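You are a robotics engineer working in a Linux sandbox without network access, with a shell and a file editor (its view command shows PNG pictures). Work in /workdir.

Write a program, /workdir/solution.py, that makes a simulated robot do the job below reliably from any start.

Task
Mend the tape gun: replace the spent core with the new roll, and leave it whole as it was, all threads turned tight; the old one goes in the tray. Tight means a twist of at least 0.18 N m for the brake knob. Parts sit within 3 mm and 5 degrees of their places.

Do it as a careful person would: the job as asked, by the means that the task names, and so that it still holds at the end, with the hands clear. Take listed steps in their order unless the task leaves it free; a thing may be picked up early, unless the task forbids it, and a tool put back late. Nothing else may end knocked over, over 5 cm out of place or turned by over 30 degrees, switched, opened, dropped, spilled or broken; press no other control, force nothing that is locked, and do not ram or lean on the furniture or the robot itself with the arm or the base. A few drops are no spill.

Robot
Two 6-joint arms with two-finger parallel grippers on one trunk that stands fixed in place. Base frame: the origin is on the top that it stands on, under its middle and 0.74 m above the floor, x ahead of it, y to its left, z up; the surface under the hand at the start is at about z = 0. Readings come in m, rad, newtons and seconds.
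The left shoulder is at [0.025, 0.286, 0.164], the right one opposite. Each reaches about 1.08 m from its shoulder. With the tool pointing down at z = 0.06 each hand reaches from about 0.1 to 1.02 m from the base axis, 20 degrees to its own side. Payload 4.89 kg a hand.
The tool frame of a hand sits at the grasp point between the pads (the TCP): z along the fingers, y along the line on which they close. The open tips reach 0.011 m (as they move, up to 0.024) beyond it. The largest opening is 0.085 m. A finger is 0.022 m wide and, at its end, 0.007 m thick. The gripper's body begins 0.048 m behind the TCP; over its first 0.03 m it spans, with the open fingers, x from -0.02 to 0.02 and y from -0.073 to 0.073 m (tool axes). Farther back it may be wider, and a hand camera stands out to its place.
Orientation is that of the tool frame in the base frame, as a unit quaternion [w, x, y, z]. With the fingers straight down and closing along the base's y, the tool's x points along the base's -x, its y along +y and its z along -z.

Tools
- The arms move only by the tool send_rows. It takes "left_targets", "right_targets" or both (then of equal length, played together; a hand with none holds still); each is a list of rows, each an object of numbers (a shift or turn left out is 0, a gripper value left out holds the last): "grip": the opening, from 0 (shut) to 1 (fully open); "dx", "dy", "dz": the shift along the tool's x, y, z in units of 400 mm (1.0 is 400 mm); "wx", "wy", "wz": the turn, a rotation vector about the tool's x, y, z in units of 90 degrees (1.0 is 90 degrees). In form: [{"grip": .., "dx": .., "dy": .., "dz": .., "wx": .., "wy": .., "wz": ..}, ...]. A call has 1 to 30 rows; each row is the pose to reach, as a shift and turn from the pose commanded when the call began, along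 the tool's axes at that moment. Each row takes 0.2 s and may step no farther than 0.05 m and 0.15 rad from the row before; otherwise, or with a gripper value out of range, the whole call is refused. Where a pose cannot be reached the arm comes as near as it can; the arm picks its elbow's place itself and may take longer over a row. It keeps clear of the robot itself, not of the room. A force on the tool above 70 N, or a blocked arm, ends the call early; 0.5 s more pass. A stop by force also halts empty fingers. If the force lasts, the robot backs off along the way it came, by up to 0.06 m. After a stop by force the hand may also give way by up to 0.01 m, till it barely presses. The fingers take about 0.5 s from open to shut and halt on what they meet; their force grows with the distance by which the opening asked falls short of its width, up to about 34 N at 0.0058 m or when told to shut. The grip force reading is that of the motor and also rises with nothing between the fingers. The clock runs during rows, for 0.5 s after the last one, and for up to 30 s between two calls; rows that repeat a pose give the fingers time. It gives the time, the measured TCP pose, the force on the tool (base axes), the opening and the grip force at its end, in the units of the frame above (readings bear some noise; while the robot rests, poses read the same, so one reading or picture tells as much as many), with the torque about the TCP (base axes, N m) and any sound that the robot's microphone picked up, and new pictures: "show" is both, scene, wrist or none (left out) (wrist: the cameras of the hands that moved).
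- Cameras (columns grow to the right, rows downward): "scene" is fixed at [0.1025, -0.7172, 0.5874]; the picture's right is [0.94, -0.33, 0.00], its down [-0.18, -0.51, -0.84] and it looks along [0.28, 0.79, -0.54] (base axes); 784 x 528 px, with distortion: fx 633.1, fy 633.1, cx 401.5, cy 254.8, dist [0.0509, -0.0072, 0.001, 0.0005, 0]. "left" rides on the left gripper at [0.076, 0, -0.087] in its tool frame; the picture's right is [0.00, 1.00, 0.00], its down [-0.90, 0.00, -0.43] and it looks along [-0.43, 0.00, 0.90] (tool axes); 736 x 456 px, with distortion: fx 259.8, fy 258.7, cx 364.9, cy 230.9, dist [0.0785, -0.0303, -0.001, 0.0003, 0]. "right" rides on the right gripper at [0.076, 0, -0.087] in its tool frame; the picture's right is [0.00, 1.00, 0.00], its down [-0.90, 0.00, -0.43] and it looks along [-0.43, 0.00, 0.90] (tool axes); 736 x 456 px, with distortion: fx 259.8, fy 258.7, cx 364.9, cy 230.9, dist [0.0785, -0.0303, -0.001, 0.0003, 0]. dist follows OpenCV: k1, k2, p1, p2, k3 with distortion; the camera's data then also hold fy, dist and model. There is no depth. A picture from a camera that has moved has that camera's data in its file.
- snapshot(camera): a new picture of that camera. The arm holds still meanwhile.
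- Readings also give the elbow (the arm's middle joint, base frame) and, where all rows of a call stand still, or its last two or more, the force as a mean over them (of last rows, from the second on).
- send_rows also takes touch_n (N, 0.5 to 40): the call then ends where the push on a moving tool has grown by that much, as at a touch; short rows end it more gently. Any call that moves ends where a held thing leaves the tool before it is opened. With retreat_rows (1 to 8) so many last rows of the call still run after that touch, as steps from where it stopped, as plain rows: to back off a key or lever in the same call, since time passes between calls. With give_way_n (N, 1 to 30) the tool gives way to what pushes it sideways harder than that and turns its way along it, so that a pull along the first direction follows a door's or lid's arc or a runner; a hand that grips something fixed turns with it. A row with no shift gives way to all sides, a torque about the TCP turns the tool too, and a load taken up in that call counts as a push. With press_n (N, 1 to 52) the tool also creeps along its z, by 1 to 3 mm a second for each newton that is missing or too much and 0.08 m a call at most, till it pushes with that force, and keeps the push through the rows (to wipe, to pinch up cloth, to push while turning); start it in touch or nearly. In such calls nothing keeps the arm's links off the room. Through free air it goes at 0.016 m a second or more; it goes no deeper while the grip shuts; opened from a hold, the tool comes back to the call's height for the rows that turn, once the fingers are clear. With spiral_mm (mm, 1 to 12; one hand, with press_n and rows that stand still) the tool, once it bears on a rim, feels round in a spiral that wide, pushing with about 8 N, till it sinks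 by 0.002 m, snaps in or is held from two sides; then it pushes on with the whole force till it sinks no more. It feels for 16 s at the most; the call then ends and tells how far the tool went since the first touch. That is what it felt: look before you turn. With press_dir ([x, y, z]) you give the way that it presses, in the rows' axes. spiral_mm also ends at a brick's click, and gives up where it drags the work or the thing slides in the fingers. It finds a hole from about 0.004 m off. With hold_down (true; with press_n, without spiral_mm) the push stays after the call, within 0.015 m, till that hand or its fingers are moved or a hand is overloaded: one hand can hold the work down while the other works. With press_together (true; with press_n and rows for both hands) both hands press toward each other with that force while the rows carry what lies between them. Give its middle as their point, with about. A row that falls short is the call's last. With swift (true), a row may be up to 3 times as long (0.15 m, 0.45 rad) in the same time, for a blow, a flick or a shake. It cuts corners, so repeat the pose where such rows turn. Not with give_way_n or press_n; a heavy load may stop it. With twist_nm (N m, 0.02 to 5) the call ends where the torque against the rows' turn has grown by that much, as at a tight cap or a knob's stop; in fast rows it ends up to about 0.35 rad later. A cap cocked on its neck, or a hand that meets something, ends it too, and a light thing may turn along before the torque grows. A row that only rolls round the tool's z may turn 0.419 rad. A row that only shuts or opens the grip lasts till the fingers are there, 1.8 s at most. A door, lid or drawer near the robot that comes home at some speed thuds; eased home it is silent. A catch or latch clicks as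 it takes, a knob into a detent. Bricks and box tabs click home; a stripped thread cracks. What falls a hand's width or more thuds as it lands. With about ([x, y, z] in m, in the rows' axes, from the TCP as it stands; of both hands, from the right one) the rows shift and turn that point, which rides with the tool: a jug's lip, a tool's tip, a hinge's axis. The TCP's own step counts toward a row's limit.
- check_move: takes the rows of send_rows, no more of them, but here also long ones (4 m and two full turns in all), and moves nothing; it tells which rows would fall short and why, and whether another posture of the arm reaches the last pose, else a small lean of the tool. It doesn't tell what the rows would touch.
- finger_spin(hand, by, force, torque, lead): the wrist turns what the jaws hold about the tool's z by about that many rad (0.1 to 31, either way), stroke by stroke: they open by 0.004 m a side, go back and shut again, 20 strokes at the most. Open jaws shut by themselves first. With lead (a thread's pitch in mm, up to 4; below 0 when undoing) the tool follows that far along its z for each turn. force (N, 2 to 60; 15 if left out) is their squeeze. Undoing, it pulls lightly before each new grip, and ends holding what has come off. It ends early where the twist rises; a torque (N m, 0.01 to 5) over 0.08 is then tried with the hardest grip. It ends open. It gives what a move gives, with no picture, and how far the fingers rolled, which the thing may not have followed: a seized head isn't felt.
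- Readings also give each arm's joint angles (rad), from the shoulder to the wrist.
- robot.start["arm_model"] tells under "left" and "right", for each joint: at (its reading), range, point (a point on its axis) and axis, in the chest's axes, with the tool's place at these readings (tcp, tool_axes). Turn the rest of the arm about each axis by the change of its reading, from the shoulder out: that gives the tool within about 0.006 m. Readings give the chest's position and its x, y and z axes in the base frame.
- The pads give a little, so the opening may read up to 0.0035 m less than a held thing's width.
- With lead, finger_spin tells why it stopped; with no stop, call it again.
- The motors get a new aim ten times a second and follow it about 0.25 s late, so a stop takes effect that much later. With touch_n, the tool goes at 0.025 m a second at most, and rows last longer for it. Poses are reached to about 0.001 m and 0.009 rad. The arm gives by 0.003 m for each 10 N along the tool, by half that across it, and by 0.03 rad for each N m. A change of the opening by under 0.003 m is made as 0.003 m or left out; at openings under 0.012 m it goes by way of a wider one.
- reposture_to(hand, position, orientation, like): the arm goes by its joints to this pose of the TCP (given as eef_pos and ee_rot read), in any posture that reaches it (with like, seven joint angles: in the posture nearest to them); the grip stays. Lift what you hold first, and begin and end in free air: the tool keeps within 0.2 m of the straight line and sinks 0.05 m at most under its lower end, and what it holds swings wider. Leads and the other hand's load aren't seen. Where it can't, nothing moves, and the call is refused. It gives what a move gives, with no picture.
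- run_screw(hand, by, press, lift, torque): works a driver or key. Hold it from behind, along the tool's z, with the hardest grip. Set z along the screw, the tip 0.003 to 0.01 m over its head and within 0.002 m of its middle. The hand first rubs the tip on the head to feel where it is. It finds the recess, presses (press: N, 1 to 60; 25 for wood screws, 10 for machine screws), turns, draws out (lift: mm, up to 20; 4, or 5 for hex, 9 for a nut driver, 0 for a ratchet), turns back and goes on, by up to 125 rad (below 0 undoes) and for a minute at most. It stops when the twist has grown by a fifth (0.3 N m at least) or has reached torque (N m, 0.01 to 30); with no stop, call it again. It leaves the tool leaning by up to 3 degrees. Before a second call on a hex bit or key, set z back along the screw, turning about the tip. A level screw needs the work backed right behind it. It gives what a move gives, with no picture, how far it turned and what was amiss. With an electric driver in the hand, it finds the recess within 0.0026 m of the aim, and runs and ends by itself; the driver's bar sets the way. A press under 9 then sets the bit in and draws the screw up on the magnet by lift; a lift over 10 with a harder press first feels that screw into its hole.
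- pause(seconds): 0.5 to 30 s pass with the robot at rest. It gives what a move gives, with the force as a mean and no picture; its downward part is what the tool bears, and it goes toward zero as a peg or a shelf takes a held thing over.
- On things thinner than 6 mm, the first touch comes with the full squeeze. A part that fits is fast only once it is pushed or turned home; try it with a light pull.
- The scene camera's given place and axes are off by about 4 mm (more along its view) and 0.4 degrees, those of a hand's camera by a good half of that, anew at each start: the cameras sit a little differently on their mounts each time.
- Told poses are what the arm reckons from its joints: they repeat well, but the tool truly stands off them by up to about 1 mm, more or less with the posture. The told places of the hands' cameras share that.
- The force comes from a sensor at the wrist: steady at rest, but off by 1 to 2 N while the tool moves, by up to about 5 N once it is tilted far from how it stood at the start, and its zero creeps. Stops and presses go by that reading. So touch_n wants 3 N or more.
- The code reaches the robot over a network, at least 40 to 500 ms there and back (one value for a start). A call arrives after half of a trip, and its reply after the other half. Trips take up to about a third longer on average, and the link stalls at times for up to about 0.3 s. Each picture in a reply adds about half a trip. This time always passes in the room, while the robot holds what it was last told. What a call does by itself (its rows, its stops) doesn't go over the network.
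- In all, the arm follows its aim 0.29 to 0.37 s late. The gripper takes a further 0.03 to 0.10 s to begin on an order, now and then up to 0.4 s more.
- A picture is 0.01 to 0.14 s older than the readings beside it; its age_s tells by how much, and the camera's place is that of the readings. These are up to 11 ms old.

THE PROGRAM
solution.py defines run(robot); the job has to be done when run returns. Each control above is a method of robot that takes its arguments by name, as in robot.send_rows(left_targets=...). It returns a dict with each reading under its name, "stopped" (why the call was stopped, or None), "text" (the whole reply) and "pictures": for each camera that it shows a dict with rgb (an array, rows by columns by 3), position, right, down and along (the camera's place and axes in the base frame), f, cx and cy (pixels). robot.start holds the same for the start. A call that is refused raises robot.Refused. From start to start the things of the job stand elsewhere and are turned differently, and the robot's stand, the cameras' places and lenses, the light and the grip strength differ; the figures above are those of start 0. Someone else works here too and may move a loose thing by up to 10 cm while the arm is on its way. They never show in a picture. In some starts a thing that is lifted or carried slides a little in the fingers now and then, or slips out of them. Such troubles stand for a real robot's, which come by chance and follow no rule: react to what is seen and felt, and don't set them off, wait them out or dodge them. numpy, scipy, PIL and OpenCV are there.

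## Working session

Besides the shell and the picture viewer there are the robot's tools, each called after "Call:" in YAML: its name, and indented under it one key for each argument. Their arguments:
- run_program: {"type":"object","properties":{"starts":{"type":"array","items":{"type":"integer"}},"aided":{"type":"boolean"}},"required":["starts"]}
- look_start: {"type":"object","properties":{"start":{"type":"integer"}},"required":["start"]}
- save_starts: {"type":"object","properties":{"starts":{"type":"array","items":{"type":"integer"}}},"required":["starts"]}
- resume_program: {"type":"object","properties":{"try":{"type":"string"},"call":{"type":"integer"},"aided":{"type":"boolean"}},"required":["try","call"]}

Start 0 reads:
clock: 0.0
left_eef_pos: [0.5388, 0.1559, 0.2843]
left_ee_rot: [0.001, -0.001, 1.0, -0.001]
left_wrist_force: [0.0, 0.0, 0.0]
left_wrist_torque: [0.0, 0.0, 0.0]
left_grip_width: 0.0852
left_gripper_force: 0.0
left_joint angles: [0.255, 0.099, 0.0, 1.627, 1.73, 1.569, 0.257]
left_elbow: [0.0992, 0.4029, 0.587]
right_eef_pos: [0.5029, -0.2477, 0.3645]
right_ee_rot: [-0.001, -0.001, 1.0, 0.0]
right_wrist_force: [0.0, 0.0, 0.0]
right_wrist_torque: [0.0, 0.0, 0.0]
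right_grip_width: 0.0852
right_gripper_force: 0.0
right_joint angles: [0.086, -0.084, 0.0, 1.606, 1.52, 1.571, 0.084]
right_elbow: [0.0241, -0.416, 0.5879]
chest position: [0.0, -0.0, 0.1639]
chest axes: [[1.0, -0.0002, 0.0], [0.0002, 1.0, 0.0], [0.0, 0.0, 1.0]]
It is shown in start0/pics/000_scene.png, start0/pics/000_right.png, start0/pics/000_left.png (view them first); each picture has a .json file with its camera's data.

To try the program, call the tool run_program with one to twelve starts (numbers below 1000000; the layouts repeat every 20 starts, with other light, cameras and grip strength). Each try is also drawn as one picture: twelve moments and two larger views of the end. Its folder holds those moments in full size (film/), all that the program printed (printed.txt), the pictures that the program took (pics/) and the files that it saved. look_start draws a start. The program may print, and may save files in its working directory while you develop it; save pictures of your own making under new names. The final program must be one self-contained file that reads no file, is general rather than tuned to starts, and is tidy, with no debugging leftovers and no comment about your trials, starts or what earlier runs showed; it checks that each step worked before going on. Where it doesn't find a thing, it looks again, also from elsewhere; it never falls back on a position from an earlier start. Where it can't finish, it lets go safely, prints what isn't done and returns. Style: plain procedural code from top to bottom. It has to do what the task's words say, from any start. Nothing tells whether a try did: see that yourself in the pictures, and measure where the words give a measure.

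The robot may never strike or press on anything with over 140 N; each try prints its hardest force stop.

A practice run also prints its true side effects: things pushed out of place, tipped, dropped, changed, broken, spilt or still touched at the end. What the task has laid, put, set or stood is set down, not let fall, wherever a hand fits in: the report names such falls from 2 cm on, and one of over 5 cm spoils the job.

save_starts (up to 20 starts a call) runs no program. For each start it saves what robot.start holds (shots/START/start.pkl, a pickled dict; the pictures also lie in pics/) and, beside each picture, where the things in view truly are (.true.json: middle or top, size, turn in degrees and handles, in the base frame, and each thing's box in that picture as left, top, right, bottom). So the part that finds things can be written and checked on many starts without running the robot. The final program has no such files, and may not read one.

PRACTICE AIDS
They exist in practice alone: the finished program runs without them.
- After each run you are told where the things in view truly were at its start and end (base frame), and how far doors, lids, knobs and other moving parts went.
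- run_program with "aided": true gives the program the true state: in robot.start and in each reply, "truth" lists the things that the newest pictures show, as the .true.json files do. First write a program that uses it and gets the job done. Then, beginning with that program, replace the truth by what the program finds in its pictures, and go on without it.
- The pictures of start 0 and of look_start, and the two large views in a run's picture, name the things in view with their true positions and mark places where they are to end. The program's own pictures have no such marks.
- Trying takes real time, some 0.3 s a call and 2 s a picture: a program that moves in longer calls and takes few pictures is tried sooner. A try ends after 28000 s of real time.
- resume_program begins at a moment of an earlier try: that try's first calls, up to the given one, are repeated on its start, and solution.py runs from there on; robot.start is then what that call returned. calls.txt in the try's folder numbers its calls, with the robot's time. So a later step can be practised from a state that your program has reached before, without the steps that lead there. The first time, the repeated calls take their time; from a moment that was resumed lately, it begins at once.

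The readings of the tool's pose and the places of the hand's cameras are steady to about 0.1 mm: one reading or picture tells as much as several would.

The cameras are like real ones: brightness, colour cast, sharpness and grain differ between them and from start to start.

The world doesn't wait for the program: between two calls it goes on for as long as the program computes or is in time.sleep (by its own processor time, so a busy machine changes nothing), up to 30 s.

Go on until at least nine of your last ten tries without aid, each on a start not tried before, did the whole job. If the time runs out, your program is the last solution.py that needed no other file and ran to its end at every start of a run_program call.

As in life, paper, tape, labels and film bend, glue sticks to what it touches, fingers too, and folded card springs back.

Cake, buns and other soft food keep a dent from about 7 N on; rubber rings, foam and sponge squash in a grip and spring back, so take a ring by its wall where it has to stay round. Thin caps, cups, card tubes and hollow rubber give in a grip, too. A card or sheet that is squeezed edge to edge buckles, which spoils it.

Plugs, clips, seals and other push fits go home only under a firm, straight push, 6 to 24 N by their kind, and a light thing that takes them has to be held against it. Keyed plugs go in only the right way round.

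```bash
cd /workdir; ls -laR . | head -50; for f in start0/pics/*.json; do echo $f; cat $f; echo; done
```

```text
.:
total 16
drwxr-xr-x  4 agent agent 4096 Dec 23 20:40 .
drwxr-xr-x 22 root  root  4096 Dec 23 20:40 ..
drwxr-xr-x  2 agent agent 4096 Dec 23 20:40 pics
drwxr-xr-x  3 agent agent 4096 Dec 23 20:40 start0

./pics:
total 8
drwxr-xr-x 2 agent agent 4096 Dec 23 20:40 .
drwxr-xr-x 4 agent agent 4096 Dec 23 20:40 ..

./start0:
total 12
drwxr-xr-x 3 agent agent 4096 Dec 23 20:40 .
drwxr-xr-x 4 agent agent 4096 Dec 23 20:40 ..
drwxr-xr-x 2 agent agent 4096 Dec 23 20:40 pics

./start0/pics:
total 1288
drwxr-xr-x 2 agent agent   4096 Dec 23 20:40 .
drwxr-xr-x 3 agent agent   4096 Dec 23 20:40 ..
-rw-r--r-- 1 agent agent    275 Jan  1  1970 000_left.json
-rw-r--r-- 1 agent agent 393803 Jan  1  1970 000_left.png
-rw-r--r-- 1 agent agent    273 Jan  1  1970 000_right.json
-rw-r--r-- 1 agent agent 361818 Jan  1  1970 000_right.png
-rw-r--r-- 1 agent agent    276 Jan  1  1970 000_scene.json
-rw-r--r-- 1 agent agent 532526 Jan  1  1970 000_scene.png
start0/pics/000_left.json
{"position": [0.4636, 0.1563, 0.3714], "right": [-0.0026, 1.0, -0.0031], "down": [0.9016, 0.0037, 0.4326], "along": [0.4327, -0.0016, -0.9016], "f": 259.8, "cx": 364.9, "cy": 230.9, "fy": 258.7, "dist": [0.0785, -0.0303, -0.001, 0.0003, 0], "model": "radial", "age_s": 0.054}
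start0/pics/000_right.json
{"position": [0.4268, -0.2484, 0.4523], "right": [-0.0024, 1.0, -0.0007], "down": [0.903, 0.0025, 0.4295], "along": [0.4295, 0.0004, -0.903], "f": 259.8, "cx": 364.9, "cy": 230.9, "fy": 258.7, "dist": [0.0785, -0.0303, -0.001, 0.0003, 0], "model": "radial", "age_s": 0.048}
start0/pics/000_scene.json
{"position": [0.1025, -0.7172, 0.5874], "right": [0.9424, -0.3344, 0.0], "down": [-0.1802, -0.5078, -0.8424], "along": [0.2817, 0.7939, -0.5388], "f": 633.1, "cx": 401.5, "cy": 254.8, "fy": 633.1, "dist": [0.0509, -0.0072, 0.001, 0.0005, 0], "model": "radial", "age_s": 0.051}
```

View /workdir/start0/pics/000_scene.png

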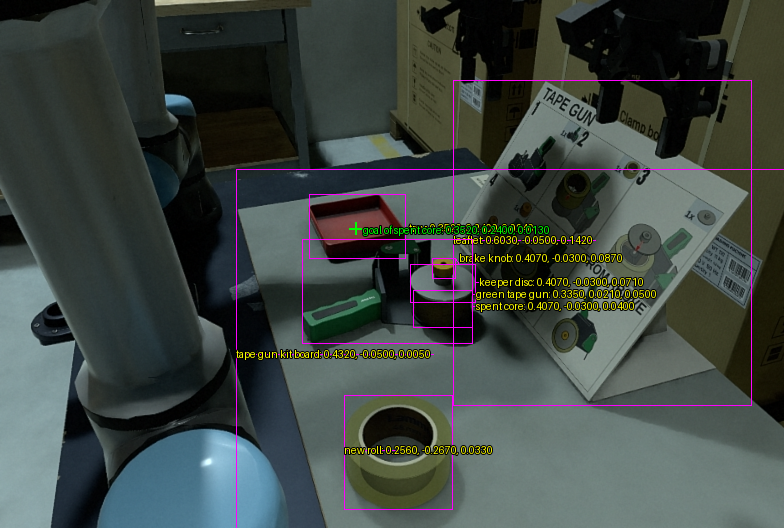

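View /workdir/start0/pics/000_right.png

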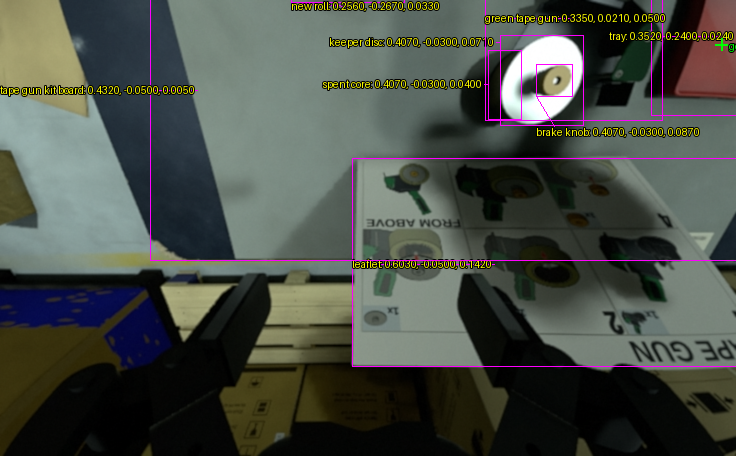

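View /workdir/start0/pics/000_left.png

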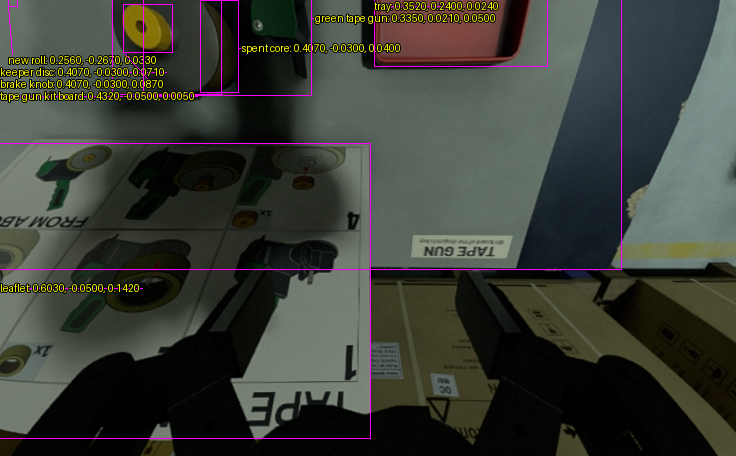

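Call:
save_starts:
  starts: [0,1,2,3,4,5,6,7,8,9,10,11,12,13,14,15,16,17,18,19]

```text
shots/0: start.pkl, pics/000_scene.true.json, pics/000_right.true.json, pics/000_left.true.json
shots/1: start.pkl, pics/000_scene.true.json, pics/000_right.true.json, pics/000_left.true.json
shots/2: start.pkl, pics/000_scene.true.json, pics/000_right.true.json, pics/000_left.true.json
shots/3: start.pkl, pics/000_scene.true.json, pics/000_right.true.json, pics/000_left.true.json
shots/4: start.pkl, pics/000_scene.true.json, pics/000_right.true.json, pics/000_left.true.json
shots/5: start.pkl, pics/000_scene.true.json, pics/000_right.true.json, pics/000_left.true.json
shots/6: start.pkl, pics/000_scene.true.json, pics/000_right.true.json, pics/000_left.true.json
shots/7: start.pkl, pics/000_scene.true.json, pics/000_right.true.json, pics/000_left.true.json
shots/8: start.pkl, pics/000_scene.true.json, pics/000_right.true.json, pics/000_left.true.json
shots/9: start.pkl, pics/000_scene.true.json, pics/000_right.true.json, pics/000_left.true.json
shots/10: start.pkl, pics/000_scene.true.json, pics/000_right.true.json, pics/000_left.true.json
shots/11: start.pkl, pics/000_scene.true.json, pics/000_right.true.json, pics/000_left.true.json
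shots/12: start.pkl, pics/000_scene.true.json, pics/000_right.true.json, pics/000_left.true.json
shots/13: start.pkl, pics/000_scene.true.json, pics/000_right.true.json, pics/000_left.true.json
shots/14: start.pkl, pics/000_scene.true.json, pics/000_right.true.json, pics/000_left.true.json
shots/15: start.pkl, pics/000_scene.true.json, pics/000_right.true.json, pics/000_left.true.json
shots/16: start.pkl, pics/000_scene.true.json, pics/000_right.true.json, pics/000_left.true.json
shots/17: start.pkl, pics/000_scene.true.json, pics/000_right.true.json, pics/000_left.true.json
shots/18: start.pkl, pics/000_scene.true.json, pics/000_right.true.json, pics/000_left.true.json
shots/19: start.pkl, pics/000_scene.true.json, pics/000_right.true.json, pics/000_left.true.json
```

```bash
cd /workdir; ls -R shots/0; cat shots/0/pics/000_scene.true.json; python3 -c "
import pickle
d=pickle.load(open('shots/0/start.pkl','rb'))
for k,v in d.items():
    if k=='pictures':
        for c,p in v.items(): print(c,{a:(b if a!='rgb' else b.shape) for a,b in p.items()})
    else: print(k,':',v)
"; nproc; free -g; python3 -c "import cv2,scipy,numpy;print(cv2.__version__,scipy.__version__,numpy.__version__)"; pip list 2>/dev/null
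```

```text
shots/0:
pics
start.pkl

shots/0/pics:
000_left.json
000_left.png
000_left.true.json
000_right.json
000_right.png
000_right.true.json
000_scene.json
000_scene.png
000_scene.true.json
{"time_s": 0.0, "things": [{"name": "new roll", "centre": [0.256, -0.267, 0.033], "size": [0.116, 0.116, 0.048], "yaw": 105.0, "tilt": 0, "foot_top_z": [0.009, 0.057], "box": [344, 395, 452, 509]}, {"name": "keeper disc", "centre": [0.407, -0.03, 0.071], "size": [0.094, 0.094, 0.015], "yaw": 80.0, "tilt": 0, "foot_top_z": [0.063, 0.078], "box": [410, 264, 475, 302]}, {"name": "brake knob", "centre": [0.407, -0.03, 0.087], "size": [0.03, 0.029, 0.018], "yaw": 80.0, "tilt": 0, "foot_top_z": [0.078, 0.096], "box": [432, 258, 455, 278]}, {"name": "spent core", "centre": [0.407, -0.03, 0.04], "size": [0.085, 0.085, 0.048], "yaw": 80.0, "tilt": 0, "foot_top_z": [0.015, 0.064], "box": [413, 290, 472, 327]}, {"name": "reload scrap", "top": [0.352, 0.24, 0.013], "size": [0.144, 0.134], "yaw": -90.0}, {"name": "leaflet", "centre": [0.603, -0.05, 0.142], "size": [0.42, 0.193, 0.265], "yaw": -90.0, "tilt": 0, "foot_top_z": [0.009, 0.274], "box": [453, 80, 751, 405]}, {"name": "tray", "centre": [0.352, 0.24, 0.024], "size": [0.15, 0.14, 0.03], "yaw": -90.0, "tilt": 0, "foot_top_z": [0.009, 0.039], "box": [309, 194, 405, 258]}, {"name": "green tape gun", "centre": [0.335, 0.021, 0.05], "size": [0.165, 0.248, 0.082], "yaw": 80.0, "tilt": 0, "foot_top_z": [0.009, 0.091], "box": [302, 239, 472, 343]}, {"name": "tape gun kit board", "centre": [0.432, -0.05, 0.005], "size": [0.9, 0.54, 0.009], "yaw": -90.0, "tilt": 0, "foot_top_z": [0.0, 0.009], "box": [236, 169, 818, 535]}]}stopped : None
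text : clock: 0.0
left_eef_pos: [0.5388, 0.1559, 0.2843]
left_ee_rot: [0.001, -0.001, 1.0, -0.001]
left_wrist_force: [0.0, 0.0, 0.0]
left_wrist_torque: [0.0, 0.0, 0.0]
left_grip_width: 0.0852
left_gripper_force: 0.0
left_joint angles: [0.255, 0.099, 0.0, 1.627, 1.73, 1.569, 0.257]
left_elbow: [0.0992, 0.4029, 0.587]
right_eef_pos: [0.5029, -0.2477, 0.3645]
right_ee_rot: [-0.001, -0.001, 1.0, 0.0]
right_wrist_force: [0.0, 0.0, 0.0]
right_wrist_torque: [0.0, 0.0, 0.0]
right_grip_width: 0.0852
right_gripper_force: 0.0
right_joint angles: [0.086, -0.084, 0.0, 1.606, 1.52, 1.571, 0.084]
right_elbow: [0.0241, -0.416, 0.5879]
chest position: [0.0, -0.0, 0.1639]
chest axes: [[1.0, -0.0002, 0.0], [0.0002, 1.0, 0.0], [0.0, 0.0, 1.0]]
clock : 0.0
left_eef_pos : [0.5388, 0.1559, 0.2843]
left_ee_rot : [0.001, -0.001, 1.0, -0.001]
left_wrist_force : [0.0, 0.0, 0.0]
left_wrist_torque : [0.0, 0.0, 0.0]
left_grip_width : 0.0852
left_gripper_force : 0.0
left_joint angles : [0.255, 0.099, 0.0, 1.627, 1.73, 1.569, 0.257]
left_elbow : [0.0992, 0.4029, 0.587]
right_eef_pos : [0.5029, -0.2477, 0.3645]
right_ee_rot : [-0.001, -0.001, 1.0, 0.0]
right_wrist_force : [0.0, 0.0, 0.0]
right_wrist_torque : [0.0, 0.0, 0.0]
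right_grip_width : 0.0852
right_gripper_force : 0.0
right_joint angles : [0.086, -0.084, 0.0, 1.606, 1.52, 1.571, 0.084]
right_elbow : [0.0241, -0.416, 0.5879]
chest position : [0.0, -0.0, 0.1639]
chest axes : [[1.0, -0.0002, 0.0], [0.0002, 1.0, 0.0], [0.0, 0.0, 1.0]]
scene {'position': array([ 0.1025, -0.7172,  0.5874]), 'right': array([ 0.9424, -0.3344,  0.    ]), 'down': array([-0.1802, -0.5078, -0.8424]), 'along': array([ 0.2817,  0.7939, -0.5388]), 'f': 633.1, 'cx': 401.5, 'cy': 254.8, 'fy': 633.1, 'dist': array([ 0.0509, -0.0072,  0.001 ,  0.0005,  0.    ]), 'model': 'radial', 'age_s': 0.051, 'rgb': (528, 784, 3)}
right {'position': array([ 0.4268, -0.2484,  0.4523]), 'right': array([-2.4e-03,  1.0e+00, -7.0e-04]), 'down': array([0.903 , 0.0025, 0.4295]), 'along': array([ 4.295e-01,  4.000e-04, -9.030e-01]), 'f': 259.8, 'cx': 364.9, 'cy': 230.9, 'fy': 258.7, 'dist': array([ 0.0785, -0.0303, -0.001 ,  0.0003,  0.    ]), 'model': 'radial', 'age_s': 0.048, 'rgb': (456, 736, 3)}
left {'position': array([0.4636, 0.1563, 0.3714]), 'right': array([-0.0026,  1.    , -0.0031]), 'down': array([0.9016, 0.0037, 0.4326]), 'along': array([ 0.4327, -0.0016, -0.9016]), 'f': 259.8, 'cx': 364.9, 'cy': 230.9, 'fy': 258.7, 'dist': array([ 0.0785, -0.0303, -0.001 ,  0.0003,  0.    ]), 'model': 'radial', 'age_s': 0.054, 'rgb': (456, 736, 3)}
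arm_model : {'left': {'at': [0.25534, 0.09931, 0.0, 1.62717, 1.72892, 1.56905, 0.25691], 'range': [[-2.96706, 2.96706], [-1.65806, 1.95477], [0.0, 0.0], [0.03491, 2.86234], [-1.15192, 4.76475], [-2.96706, 2.96706], [-3.05433, 3.05433]], 'point': [[0.06, 0.42, 0.0], [0.0251, 0.2865, 0.0], [0.0251, 0.2865, 0.0], [0.099, 0.4026, 0.4229], [0.4737, 0.3048, 0.3622], [0.4416, 0.1819, 0.3622], [0.5385, 0.1564, 0.2624]], 'axis': [[0.0, 0.0, -1.0], [0.2526, 0.9676, 0.0], [0.0, 0.0, 0.0], [0.2526, 0.9676, 0.0], [-0.2526, -0.9676, 0.0], [0.9676, -0.2526, 0.0024], [-0.0018, 0.0024, 1.0]], 'slides': [False, False, False, False, False, False, False], 'tcp': [0.5388, 0.156, 0.1203], 'tool_axes': [[-1.0, -0.0014, -0.0018], [-0.0014, 1.0, -0.0024], [0.0018, -0.0024, -1.0]]}, 'right': {'at': [0.08517, -0.0829, 0.0, 1.60535, 1.52071, 1.5708, 0.08378], 'range': [[-2.96706, 2.96706], [-1.65806, 1.95477], [0.0, 0.0], [0.03491, 2.86234], [-1.15192, 4.76475], [-2.96706, 2.96706], [-3.05433, 3.05433]], 'point': [[0.06, -0.42, 0.0], [0.0483, -0.2825, 0.0], [0.0483, -0.2825, 0.0], [0.0243, -0.416, 0.4236], [0.4144, -0.3827, 0.4425], [0.4036, -0.2562, 0.4425], [0.5031, -0.2477, 0.3424]], 'axis': [[0.0, 0.0, 1.0], [-0.0851, 0.9964, 0.0], [0.0, 0.0, 0.0], [-0.0851, 0.9964, 0.0], [0.0851, -0.9964, 0.0], [-0.9964, -0.0851, 0.0017], [-0.0017, -0.0001, -1.0]], 'slides': [False, False, False, False, False, False, False], 'tcp': [0.5029, -0.2477, 0.2003], 'tool_axes': [[-1.0, -0.0014, 0.0017], [-0.0014, 1.0, -0.0001], [-0.0017, -0.0001, -1.0]]}}
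2
               total        used        free      shared  buff/cache   available
Mem:               3           0           3           0           0           3
Swap:              0           0           0
4.12.0 1.16.1 2.3.5
```

```bash
cd /workdir; python3 -c "
import json,pickle
for s in range(20):
    d=pickle.load(open(f'shots/{s}/start.pkl','rb'))
    print('---',s,d['left_eef_pos'],d['right_eef_pos'],d['pictures']['scene']['position'],d['pictures']['scene']['f'], d['chest position'])
    for t in json.load(open(f'shots/{s}/pics/000_scene.true.json'))['things']:
        print('  ',t['name'],t.get('centre',t.get('top')),t['size'],t['yaw'],t.get('foot_top_z'))
"
python3 -c "
from PIL import Image
for k in range(5):
    im=Image.new('RGB',(784*2,528*2))
    for i in range(4):
        im.paste(Image.open(f'/workdir/shots/{k*4+i}/pics/000_scene.png'),((i%2)*784,(i//2)*528))
    im.save(f'/workdir/pics/m{k}.png')
"
```

```text
--- 0 [0.5388, 0.1559, 0.2843] [0.5029, -0.2477, 0.3645] [ 0.1025 -0.7172  0.5874] 633.1 [0.0, -0.0, 0.1639]
   new roll [0.256, -0.267, 0.033] [0.116, 0.116, 0.048] 105.0 [0.009, 0.057]
   keeper disc [0.407, -0.03, 0.071] [0.094, 0.094, 0.015] 80.0 [0.063, 0.078]
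   brake knob [0.407, -0.03, 0.087] [0.03, 0.029, 0.018] 80.0 [0.078, 0.096]
   spent core [0.407, -0.03, 0.04] [0.085, 0.085, 0.048] 80.0 [0.015, 0.064]
   reload scrap [0.352, 0.24, 0.013] [0.144, 0.134] -90.0 None
   leaflet [0.603, -0.05, 0.142] [0.42, 0.193, 0.265] -90.0 [0.009, 0.274]
   tray [0.352, 0.24, 0.024] [0.15, 0.14, 0.03] -90.0 [0.009, 0.039]
   green tape gun [0.335, 0.021, 0.05] [0.165, 0.248, 0.082] 80.0 [0.009, 0.091]
   tape gun kit board [0.432, -0.05, 0.005] [0.9, 0.54, 0.009] -90.0 [0.0, 0.009]
--- 1 [0.5955, 0.2861, 0.3594] [0.5297, -0.1835, 0.3288] [ 0.007  -0.8037  0.4553] 714.1 [0.0, 0.0001, 0.1641]
   new roll [0.399, -0.337, 0.033] [0.116, 0.116, 0.048] 24.0 [0.009, 0.057]
   keeper disc [0.407, 0.02, 0.071] [0.094, 0.094, 0.015] 80.0 [0.063, 0.078]
   brake knob [0.407, 0.02, 0.087] [0.03, 0.029, 0.018] 80.0 [0.078, 0.096]
   spent core [0.407, 0.02, 0.04] [0.085, 0.085, 0.048] 80.0 [0.015, 0.064]
   reload scrap [0.352, 0.29, 0.013] [0.144, 0.134] -90.0 None
   leaflet [0.603, 0.0, 0.142] [0.42, 0.193, 0.265] -90.0 [0.009, 0.274]
   tape gun kit board [0.432, 0.0, 0.005] [0.9, 0.54, 0.009] -90.0 [0.0, 0.009]
   tray [0.352, 0.29, 0.024] [0.15, 0.14, 0.03] -90.0 [0.009, 0.039]
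   green tape gun [0.335, 0.071, 0.05] [0.165, 0.248, 0.082] 80.0 [0.009, 0.091]
--- 2 [0.4738, 0.3017, 0.3422] [0.5489, -0.1173, 0.3415] [-0.002   0.6899  0.5919] 590.3 [0.0, 0.0, 0.164]
   new roll [0.307, -0.195, 0.033] [0.116, 0.116, 0.048] -44.0 [0.009, 0.057]
   keeper disc [0.407, 0.02, 0.071] [0.094, 0.094, 0.015] 80.0 [0.063, 0.078]
   brake knob [0.407, 0.02, 0.087] [0.03, 0.029, 0.018] 80.0 [0.078, 0.096]
   spent core [0.407, 0.02, 0.04] [0.085, 0.085, 0.048] 80.0 [0.015, 0.064]
   reload scrap [0.352, 0.29, 0.013] [0.144, 0.134] -90.0 None
   leaflet [0.603, 0.0, 0.142] [0.42, 0.193, 0.265] -90.0 [0.009, 0.274]
   tray [0.352, 0.29, 0.024] [0.15, 0.14, 0.03] -90.0 [0.009, 0.039]
   tape gun kit board [0.432, 0.0, 0.005] [0.9, 0.54, 0.009] -90.0 [0.0, 0.009]
   green tape gun [0.335, 0.071, 0.05] [0.165, 0.248, 0.082] 80.0 [0.009, 0.091]
--- 3 [0.5128, 0.228, 0.2994] [0.5284, -0.1898, 0.274] [-0.0041 -0.7585  0.3827] 718.2 [0.0002, -0.0003, 0.1642]
   new roll [0.283, -0.262, 0.033] [0.116, 0.116, 0.048] -110.0 [0.009, 0.057]
   keeper disc [0.407, 0.02, 0.071] [0.094, 0.094, 0.015] 80.0 [0.063, 0.078]
   brake knob [0.407, 0.02, 0.087] [0.03, 0.029, 0.018] 80.0 [0.078, 0.096]
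   spent core [0.407, 0.02, 0.04] [0.085, 0.085, 0.048] 80.0 [0.015, 0.064]
   reload scrap [0.352, 0.29, 0.013] [0.144, 0.134] -90.0 None
   leaflet [0.603, 0.0, 0.142] [0.42, 0.193, 0.265] -90.0 [0.009, 0.274]
   tray [0.352, 0.29, 0.024] [0.15, 0.14, 0.03] -90.0 [0.009, 0.039]
   tape gun kit board [0.432, 0.0, 0.005] [0.9, 0.54, 0.009] -90.0 [0.0, 0.009]
   green tape gun [0.335, 0.071, 0.05] [0.165, 0.248, 0.082] 80.0 [0.009, 0.091]
--- 4 [0.5061, 0.2414, 0.3762] [0.5045, -0.245, 0.3154] [-0.0344  1.1441  0.5325] 718.2 [0.0, 0.0001, 0.1639]
   new roll [0.419, -0.304, 0.033] [0.116, 0.116, 0.048] -142.0 [0.009, 0.057]
   keeper disc [0.407, 0.02, 0.071] [0.094, 0.094, 0.015] 80.0 [0.063, 0.078]
   brake knob [0.407, 0.02, 0.087] [0.03, 0.029, 0.018] 80.0 [0.078, 0.096]
   spent core [0.407, 0.02, 0.04] [0.085, 0.085, 0.048] 80.0 [0.015, 0.064]
   reload scrap [0.352, 0.29, 0.013] [0.144, 0.134] -90.0 None
   leaflet [0.603, 0.0, 0.142] [0.42, 0.193, 0.265] -90.0 [0.009, 0.274]
   tray [0.352, 0.29, 0.024] [0.15, 0.14, 0.03] -90.0 [0.009, 0.039]
   tape gun kit board [0.432, 0.0, 0.005] [0.9, 0.54, 0.009] -90.0 [0.0, 0.009]
   green tape gun [0.335, 0.071, 0.05] [0.165, 0.248, 0.082] 80.0 [0.009, 0.091]
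--- 5 [0.606, 0.3872, 0.3224] [0.5427, -0.1423, 0.275] [-0.0523  0.689   0.6785] 693.9 [-0.0, 0.0001, 0.1639]
   new roll [0.412, -0.159, 0.033] [0.116, 0.116, 0.048] -145.0 [0.009, 0.057]
   keeper disc [0.407, 0.02, 0.071] [0.094, 0.094, 0.015] 80.0 [0.063, 0.078]
   brake knob [0.407, 0.02, 0.087] [0.03, 0.029, 0.018] 80.0 [0.078, 0.096]
   spent core [0.407, 0.02, 0.04] [0.085, 0.085, 0.048] 80.0 [0.015, 0.064]
   reload scrap [0.352, 0.29, 0.013] [0.144, 0.134] -90.0 None
   leaflet [0.603, 0.0, 0.142] [0.42, 0.193, 0.265] -90.0 [0.009, 0.274]
   tape gun kit board [0.432, 0.0, 0.005] [0.9, 0.54, 0.009] -90.0 [0.0, 0.009]
   green tape gun [0.335, 0.071, 0.05] [0.165, 0.248, 0.082] 80.0 [0.009, 0.091]
   tray [0.352, 0.29, 0.024] [0.15, 0.14, 0.03] -90.0 [0.009, 0.039]
--- 6 [0.5666, 0.3159, 0.362] [0.5296, -0.1849, 0.2828] [0.0428 0.7076 0.6389] 629.5 [0.0, -0.0001, 0.164]
   new roll [0.391, -0.269, 0.033] [0.116, 0.116, 0.048] -81.0 [0.009, 0.057]
   keeper disc [0.407, 0.02, 0.071] [0.094, 0.094, 0.015] 80.0 [0.063, 0.078]
   brake knob [0.407, 0.02, 0.087] [0.03, 0.029, 0.018] 80.0 [0.078, 0.096]
   spent core [0.407, 0.02, 0.04] [0.085, 0.085, 0.048] 80.0 [0.015, 0.064]
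   reload scrap [0.352, 0.29, 0.013] [0.144, 0.134] -90.0 None
   leaflet [0.603, 0.0, 0.142] [0.42, 0.193, 0.265] -90.0 [0.009, 0.274]
   tape gun kit board [0.432, 0.0, 0.005] [0.9, 0.54, 0.009] -90.0 [0.0, 0.009]
   green tape gun [0.335, 0.071, 0.05] [0.165, 0.248, 0.082] 80.0 [0.009, 0.091]
   tray [0.352, 0.29, 0.024] [0.15, 0.14, 0.03] -90.0 [0.009, 0.039]
--- 7 [0.5037, 0.2462, 0.3049] [0.5915, -0.226, 0.3078] [0.0112 0.7027 0.7385] 718.2 [-0.0, -0.0001, 0.1638]
   new roll [0.247, -0.129, 0.033] [0.116, 0.116, 0.048] -176.0 [0.009, 0.057]
   keeper disc [0.407, 0.02, 0.071] [0.094, 0.094, 0.015] 80.0 [0.063, 0.078]
   brake knob [0.407, 0.02, 0.087] [0.03, 0.029, 0.018] 80.0 [0.078, 0.096]
   spent core [0.407, 0.02, 0.04] [0.085, 0.085, 0.048] 80.0 [0.015, 0.064]
   reload scrap [0.352, 0.29, 0.013] [0.144, 0.134] -90.0 None
   leaflet [0.603, 0.0, 0.142] [0.42, 0.193, 0.265] -90.0 [0.009, 0.274]
   tray [0.352, 0.29, 0.024] [0.15, 0.14, 0.03] -90.0 [0.009, 0.039]
   green tape gun [0.335, 0.071, 0.05] [0.165, 0.248, 0.082] 80.0 [0.009, 0.091]
   tape gun kit board [0.432, 0.0, 0.005] [0.9, 0.54, 0.009] -90.0 [0.0, 0.009]
--- 8 [0.5222, 0.2046, 0.3675] [0.555, -0.2404, 0.2917] [ 0.1132 -0.7522  0.4992] 654.5 [-0.0, -0.0, 0.164]
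   new roll [0.251, -0.235, 0.033] [0.116, 0.116, 0.048] -22.0 [0.009, 0.057]
   keeper disc [0.407, -0.03, 0.071] [0.094, 0.094, 0.015] 80.0 [0.063, 0.078]
   brake knob [0.407, -0.03, 0.087] [0.03, 0.029, 0.018] 80.0 [0.078, 0.096]
   spent core [0.407, -0.03, 0.04] [0.085, 0.085, 0.048] 80.0 [0.015, 0.064]
   reload scrap [0.352, 0.24, 0.013] [0.144, 0.134] -90.0 None
   leaflet [0.603, -0.05, 0.142] [0.42, 0.193, 0.265] -90.0 [0.009, 0.274]
   tape gun kit board [0.432, -0.05, 0.005] [0.9, 0.54, 0.009] -90.0 [0.0, 0.009]
   tray [0.352, 0.24, 0.024] [0.15, 0.14, 0.03] -90.0 [0.009, 0.039]
   green tape gun [0.335, 0.021, 0.05] [0.165, 0.248, 0.082] 80.0 [0.009, 0.091]
--- 9 [0.5463, 0.125, 0.2958] [0.5879, -0.3451, 0.3558] [ 0.0485 -0.8773  0.4068] 685.6 [-0.0001, 0.0, 0.1641]
   new roll [0.259, -0.257, 0.033] [0.116, 0.116, 0.048] -22.0 [0.009, 0.057]
   keeper disc [0.407, -0.08, 0.071] [0.094, 0.094, 0.015] 80.0 [0.063, 0.078]
   brake knob [0.407, -0.08, 0.087] [0.03, 0.029, 0.018] 80.0 [0.078, 0.096]
   spent core [0.407, -0.08, 0.04] [0.085, 0.085, 0.048] 80.0 [0.015, 0.064]
   reload scrap [0.352, 0.19, 0.013] [0.144, 0.134] -90.0 None
   leaflet [0.603, -0.1, 0.142] [0.42, 0.193, 0.265] -90.0 [0.009, 0.274]
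   tray [0.352, 0.19, 0.024] [0.15, 0.14, 0.03] -90.0 [0.009, 0.039]
   green tape gun [0.335, -0.029, 0.05] [0.165, 0.248, 0.082] 80.0 [0.009, 0.091]
   tape gun kit board [0.432, -0.1, 0.005] [0.9, 0.54, 0.009] -90.0 [0.0, 0.009]
--- 10 [0.6015, 0.3425, 0.3539] [0.5408, -0.1494, 0.301] [ 0.0476 -0.821   0.4927] 718.2 [0.0002, 0.0, 0.1641]
   new roll [0.407, -0.3, 0.033] [0.116, 0.116, 0.048] 121.0 [0.009, 0.057]
   keeper disc [0.407, 0.02, 0.071] [0.094, 0.094, 0.015] 80.0 [0.063, 0.078]
   brake knob [0.407, 0.02, 0.087] [0.03, 0.029, 0.018] 80.0 [0.078, 0.096]
   spent core [0.407, 0.02, 0.04] [0.085, 0.085, 0.048] 80.0 [0.015, 0.064]
   reload scrap [0.352, 0.29, 0.013] [0.144, 0.134] -90.0 None
   leaflet [0.603, 0.0, 0.142] [0.42, 0.193, 0.265] -90.0 [0.009, 0.274]
   tape gun kit board [0.432, 0.0, 0.005] [0.9, 0.54, 0.009] -90.0 [0.0, 0.009]
   green tape gun [0.335, 0.071, 0.05] [0.165, 0.248, 0.082] 80.0 [0.009, 0.091]
   tray [0.352, 0.29, 0.024] [0.15, 0.14, 0.03] -90.0 [0.009, 0.039]
--- 11 [0.5216, 0.3321, 0.2906] [0.5538, -0.2394, 0.3482] [-0.021  -1.0668  0.5669] 718.2 [-0.0001, -0.0002, 0.1641]
   new roll [0.289, -0.224, 0.033] [0.116, 0.116, 0.048] -19.0 [0.009, 0.057]
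   keeper disc [0.407, 0.02, 0.071] [0.094, 0.094, 0.015] 80.0 [0.063, 0.078]
   brake knob [0.407, 0.02, 0.087] [0.03, 0.029, 0.018] 80.0 [0.078, 0.096]
   spent core [0.407, 0.02, 0.04] [0.085, 0.085, 0.048] 80.0 [0.015, 0.064]
   reload scrap [0.352, 0.29, 0.013] [0.144, 0.134] -90.0 None
   tray [0.352, 0.29, 0.024] [0.15, 0.14, 0.03] -90.0 [0.009, 0.039]
   leaflet [0.603, 0.0, 0.142] [0.42, 0.193, 0.265] -90.0 [0.009, 0.274]
   green tape gun [0.335, 0.071, 0.05] [0.165, 0.248, 0.082] 80.0 [0.009, 0.091]
   tape gun kit board [0.432, 0.0, 0.005] [0.9, 0.54, 0.009] -90.0 [0.0, 0.009]
--- 12 [0.5227, 0.5809, 0.3603] [0.5608, -0.0211, 0.3134] [ 0.0772 -0.5963  0.4924] 676.2 [0.0, 0.0, 0.1639]
   new roll [0.263, -0.048, 0.033] [0.116, 0.116, 0.048] -108.0 [0.009, 0.057]
   keeper disc [0.407, 0.12, 0.071] [0.094, 0.094, 0.015] 80.0 [0.063, 0.078]
   brake knob [0.407, 0.12, 0.087] [0.03, 0.029, 0.018] 80.0 [0.078, 0.096]
   spent core [0.407, 0.12, 0.04] [0.085, 0.085, 0.048] 80.0 [0.015, 0.064]
   reload scrap [0.352, 0.39, 0.013] [0.144, 0.134] -90.0 None
   leaflet [0.603, 0.1, 0.142] [0.42, 0.193, 0.265] -90.0 [0.009, 0.274]
   tape gun kit board [0.432, 0.1, 0.005] [0.9, 0.54, 0.009] -90.0 [0.0, 0.009]
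   green tape gun [0.335, 0.172, 0.05] [0.165, 0.248, 0.082] 80.0 [0.009, 0.091]
   tray [0.352, 0.39, 0.024] [0.15, 0.14, 0.03] -90.0 [0.009, 0.039]
--- 13 [0.616, 0.2265, 0.3322] [0.5353, -0.3449, 0.3371] [ 0.0537 -0.7046  0.6393] 718.2 [0.0001, -0.0001, 0.164]
   new roll [0.369, -0.239, 0.033] [0.116, 0.116, 0.048] 74.0 [0.009, 0.057]
   keeper disc [0.407, -0.08, 0.071] [0.094, 0.094, 0.015] 80.0 [0.063, 0.078]
   brake knob [0.407, -0.08, 0.087] [0.03, 0.029, 0.018] 80.0 [0.078, 0.096]
   spent core [0.407, -0.08, 0.04] [0.085, 0.085, 0.048] 80.0 [0.015, 0.064]
   reload scrap [0.352, 0.19, 0.013] [0.144, 0.134] -90.0 None
   leaflet [0.603, -0.1, 0.142] [0.42, 0.193, 0.265] -90.0 [0.009, 0.274]
   tray [0.352, 0.19, 0.024] [0.15, 0.14, 0.03] -90.0 [0.009, 0.039]
   tape gun kit board [0.432, -0.1, 0.005] [0.9, 0.54, 0.009] -90.0 [0.0, 0.009]
--- 14 [0.6166, 0.25, 0.2763] [0.5138, -0.2248, 0.3097] [-0.0823 -0.545   0.6211] 718.2 [-0.0, -0.0001, 0.1639]
   new roll [0.301, -0.187, 0.033] [0.116, 0.116, 0.048] -44.0 [0.009, 0.057]
   keeper disc [0.407, -0.03, 0.071] [0.094, 0.094, 0.015] 80.0 [0.063, 0.078]
   brake knob [0.407, -0.03, 0.087] [0.03, 0.029, 0.018] 80.0 [0.078, 0.096]
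   spent core [0.407, -0.03, 0.04] [0.085, 0.085, 0.048] 80.0 [0.015, 0.064]
   reload scrap [0.352, 0.24, 0.013] [0.144, 0.134] -90.0 None
   leaflet [0.603, -0.05, 0.142] [0.42, 0.193, 0.265] -90.0 [0.009, 0.274]
   tape gun kit board [0.432, -0.05, 0.005] [0.9, 0.54, 0.009] -90.0 [0.0, 0.009]
   tray [0.352, 0.24, 0.024] [0.15, 0.14, 0.03] -90.0 [0.009, 0.039]
   green tape gun [0.335, 0.021, 0.05] [0.165, 0.248, 0.082] 80.0 [0.009, 0.091]
--- 15 [0.5508, 0.366, 0.3478] [0.5567, -0.0721, 0.3673] [-0.002   0.7585  0.6446] 583.2 [0.0001, 0.0, 0.1639]
   new roll [0.286, -0.076, 0.033] [0.116, 0.116, 0.048] -51.0 [0.009, 0.057]
   keeper disc [0.407, 0.07, 0.071] [0.094, 0.094, 0.015] 80.0 [0.063, 0.078]
   brake knob [0.407, 0.07, 0.087] [0.03, 0.029, 0.018] 80.0 [0.078, 0.096]
   spent core [0.407, 0.07, 0.04] [0.085, 0.085, 0.048] 80.0 [0.015, 0.064]
   reload scrap [0.352, 0.34, 0.013] [0.144, 0.134] -90.0 None
   leaflet [0.603, 0.05, 0.142] [0.42, 0.193, 0.265] -90.0 [0.009, 0.274]
   tray [0.352, 0.34, 0.024] [0.15, 0.14, 0.03] -90.0 [0.009, 0.039]
   tape gun kit board [0.432, 0.05, 0.005] [0.9, 0.54, 0.009] -90.0 [0.0, 0.009]
   green tape gun [0.335, 0.122, 0.05] [0.165, 0.248, 0.082] 80.0 [0.009, 0.091]
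--- 16 [0.4722, 0.4474, 0.3325] [0.5562, -0.0729, 0.3305] [-0.0824  1.0591  0.8202] 718.2 [-0.0, -0.0, 0.164]
   new roll [0.39, -0.146, 0.033] [0.116, 0.116, 0.048] -64.0 [0.009, 0.057]
   keeper disc [0.407, 0.12, 0.071] [0.094, 0.094, 0.015] 80.0 [0.063, 0.078]
   brake knob [0.407, 0.12, 0.087] [0.03, 0.029, 0.018] 80.0 [0.078, 0.096]
   spent core [0.407, 0.12, 0.04] [0.085, 0.085, 0.048] 80.0 [0.015, 0.064]
   reload scrap [0.352, 0.39, 0.013] [0.144, 0.134] -90.0 None
   leaflet [0.603, 0.1, 0.142] [0.42, 0.193, 0.265] -90.0 [0.009, 0.274]
   tray [0.352, 0.39, 0.024] [0.15, 0.14, 0.03] -90.0 [0.009, 0.039]
   tape gun kit board [0.432, 0.1, 0.005] [0.9, 0.54, 0.009] -90.0 [0.0, 0.009]
   green tape gun [0.335, 0.172, 0.05] [0.165, 0.248, 0.082] 80.0 [0.009, 0.091]
--- 17 [0.5273, 0.1901, 0.3354] [0.5725, -0.1679, 0.3093] [0.0656 0.6836 0.6548] 577.4 [-0.0002, -0.0001, 0.1641]
   new roll [0.286, -0.321, 0.033] [0.116, 0.116, 0.048] -41.0 [0.009, 0.057]
   keeper disc [0.407, 0.02, 0.071] [0.094, 0.094, 0.015] 80.0 [0.063, 0.078]
   brake knob [0.407, 0.02, 0.087] [0.03, 0.029, 0.018] 80.0 [0.078, 0.096]
   spent core [0.407, 0.02, 0.04] [0.085, 0.085, 0.048] 80.0 [0.015, 0.064]
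   reload scrap [0.352, 0.29, 0.013] [0.144, 0.134] -90.0 None
   leaflet [0.603, 0.0, 0.142] [0.42, 0.193, 0.265] -90.0 [0.009, 0.274]
   tape gun kit board [0.432, 0.0, 0.005] [0.9, 0.54, 0.009] -90.0 [0.0, 0.009]
   tray [0.352, 0.29, 0.024] [0.15, 0.14, 0.03] -90.0 [0.009, 0.039]
   green tape gun [0.335, 0.071, 0.05] [0.165, 0.248, 0.082] 80.0 [0.009, 0.091]
--- 18 [0.5409, 0.1489, 0.3011] [0.4635, -0.3159, 0.3278] [ 0.1099 -0.7074  0.6406] 715.4 [-0.0002, -0.0001, 0.1639]
   new roll [0.372, -0.28, 0.033] [0.116, 0.116, 0.048] -40.0 [0.009, 0.057]
   keeper disc [0.407, -0.08, 0.071] [0.094, 0.094, 0.015] 80.0 [0.063, 0.078]
   brake knob [0.407, -0.08, 0.087] [0.03, 0.029, 0.018] 80.0 [0.078, 0.096]
   spent core [0.407, -0.08, 0.04] [0.085, 0.085, 0.048] 80.0 [0.015, 0.064]
   reload scrap [0.352, 0.19, 0.013] [0.144, 0.134] -90.0 None
   leaflet [0.603, -0.1, 0.142] [0.42, 0.193, 0.265] -90.0 [0.009, 0.274]
   tray [0.352, 0.19, 0.024] [0.15, 0.14, 0.03] -90.0 [0.009, 0.039]
   tape gun kit board [0.432, -0.1, 0.005] [0.9, 0.54, 0.009] -90.0 [0.0, 0.009]
   green tape gun [0.335, -0.029, 0.05] [0.165, 0.248, 0.082] 80.0 [0.009, 0.091]
--- 19 [0.5239, 0.2011, 0.3633] [0.484, -0.2848, 0.3438] [ 0.0629 -0.8281  0.4243] 684.3 [0.0, 0.0001, 0.164]
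   new roll [0.27, -0.325, 0.033] [0.116, 0.116, 0.048] -11.0 [0.009, 0.057]
   keeper disc [0.407, -0.03, 0.071] [0.094, 0.094, 0.015] 80.0 [0.063, 0.078]
   brake knob [0.407, -0.03, 0.087] [0.03, 0.029, 0.018] 80.0 [0.078, 0.096]
   spent core [0.407, -0.03, 0.04] [0.085, 0.085, 0.048] 80.0 [0.015, 0.064]
   reload scrap [0.352, 0.24, 0.013] [0.144, 0.134] -90.0 None
   leaflet [0.603, -0.05, 0.142] [0.42, 0.193, 0.265] -90.0 [0.009, 0.274]
   tray [0.352, 0.24, 0.024] [0.15, 0.14, 0.03] -90.0 [0.009, 0.039]
   tape gun kit board [0.432, -0.05, 0.005] [0.9, 0.54, 0.009] -90.0 [0.0, 0.009]
   green tape gun [0.335, 0.022, 0.05] [0.165, 0.248, 0.082] 80.0 [0.009, 0.091]
```

View /workdir/pics/m0.png

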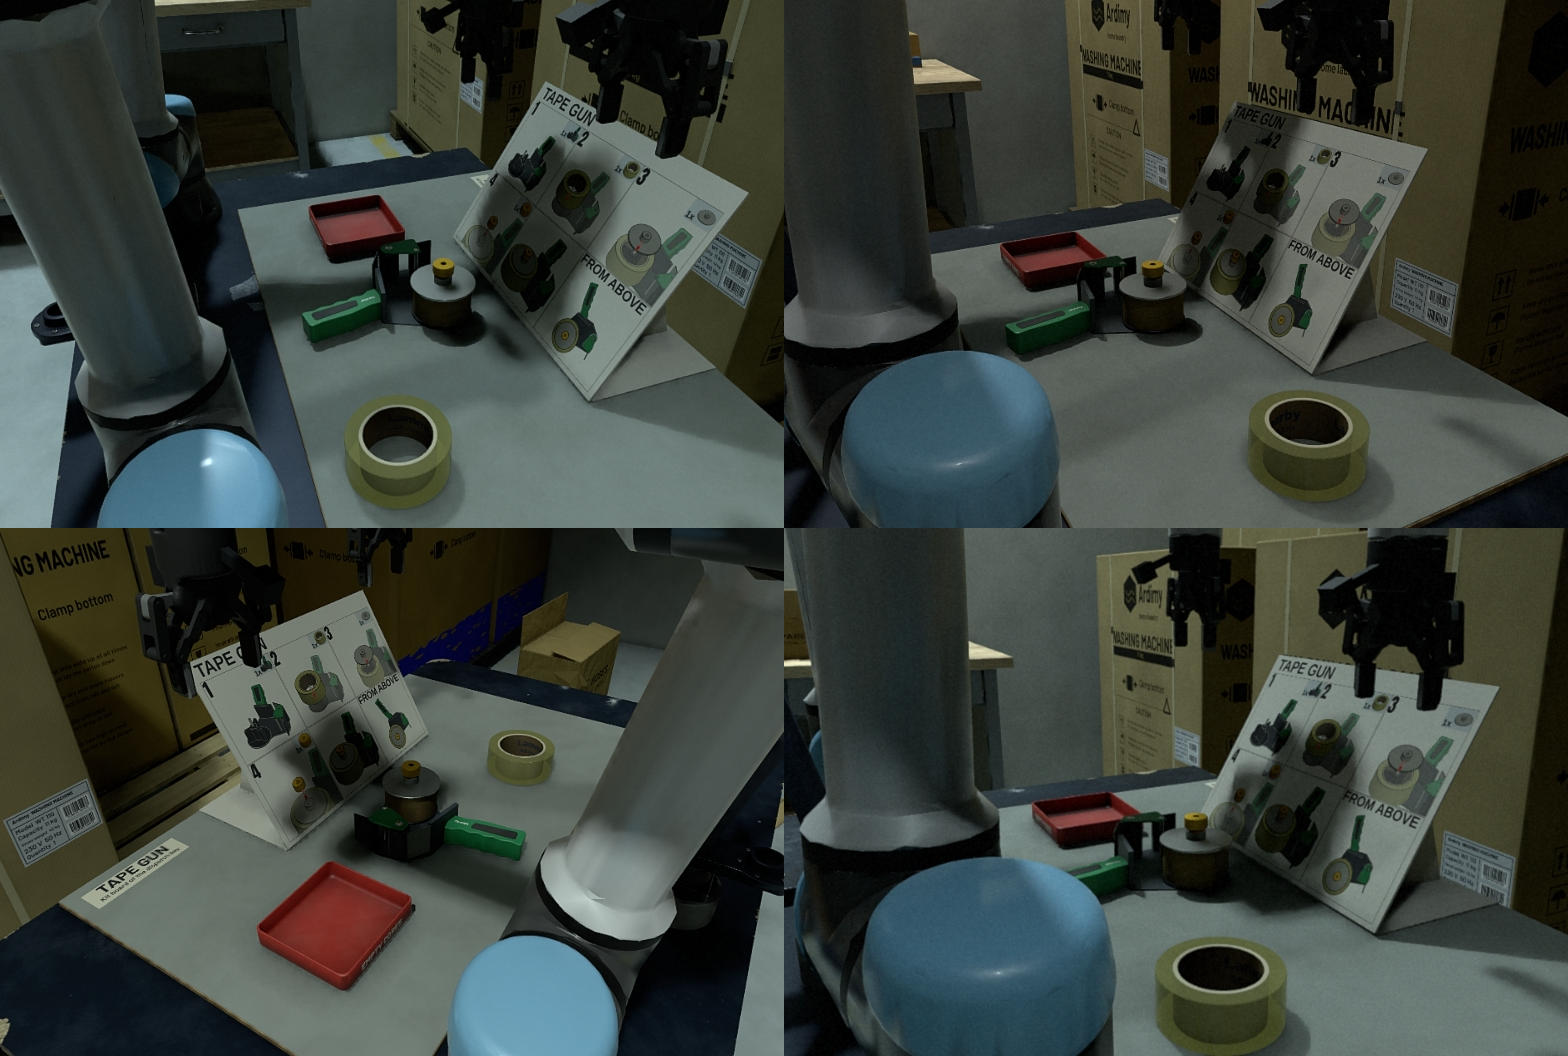

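```bash
cd /workdir; python3 -c "
from PIL import Image
im=Image.new('RGB',(392*4,264*4))
for i in range(16):
    im.paste(Image.open(f'/workdir/shots/{4+i}/pics/000_scene.png').resize((392,264),Image.LANCZOS),((i%4)*392,(i//4)*264))
im.save('/workdir/pics/m_all.png')
import numpy as np
a=Image.open('/workdir/shots/0/pics/000_scene.png').crop((290,70,770,410)).resize((1440,1020),Image.LANCZOS)
a=np.asarray(a)/255.
Image.fromarray((a**0.6*255).astype('uint8')).save('/workdir/pics/z0.png')
"
```

```text
(no output)
```

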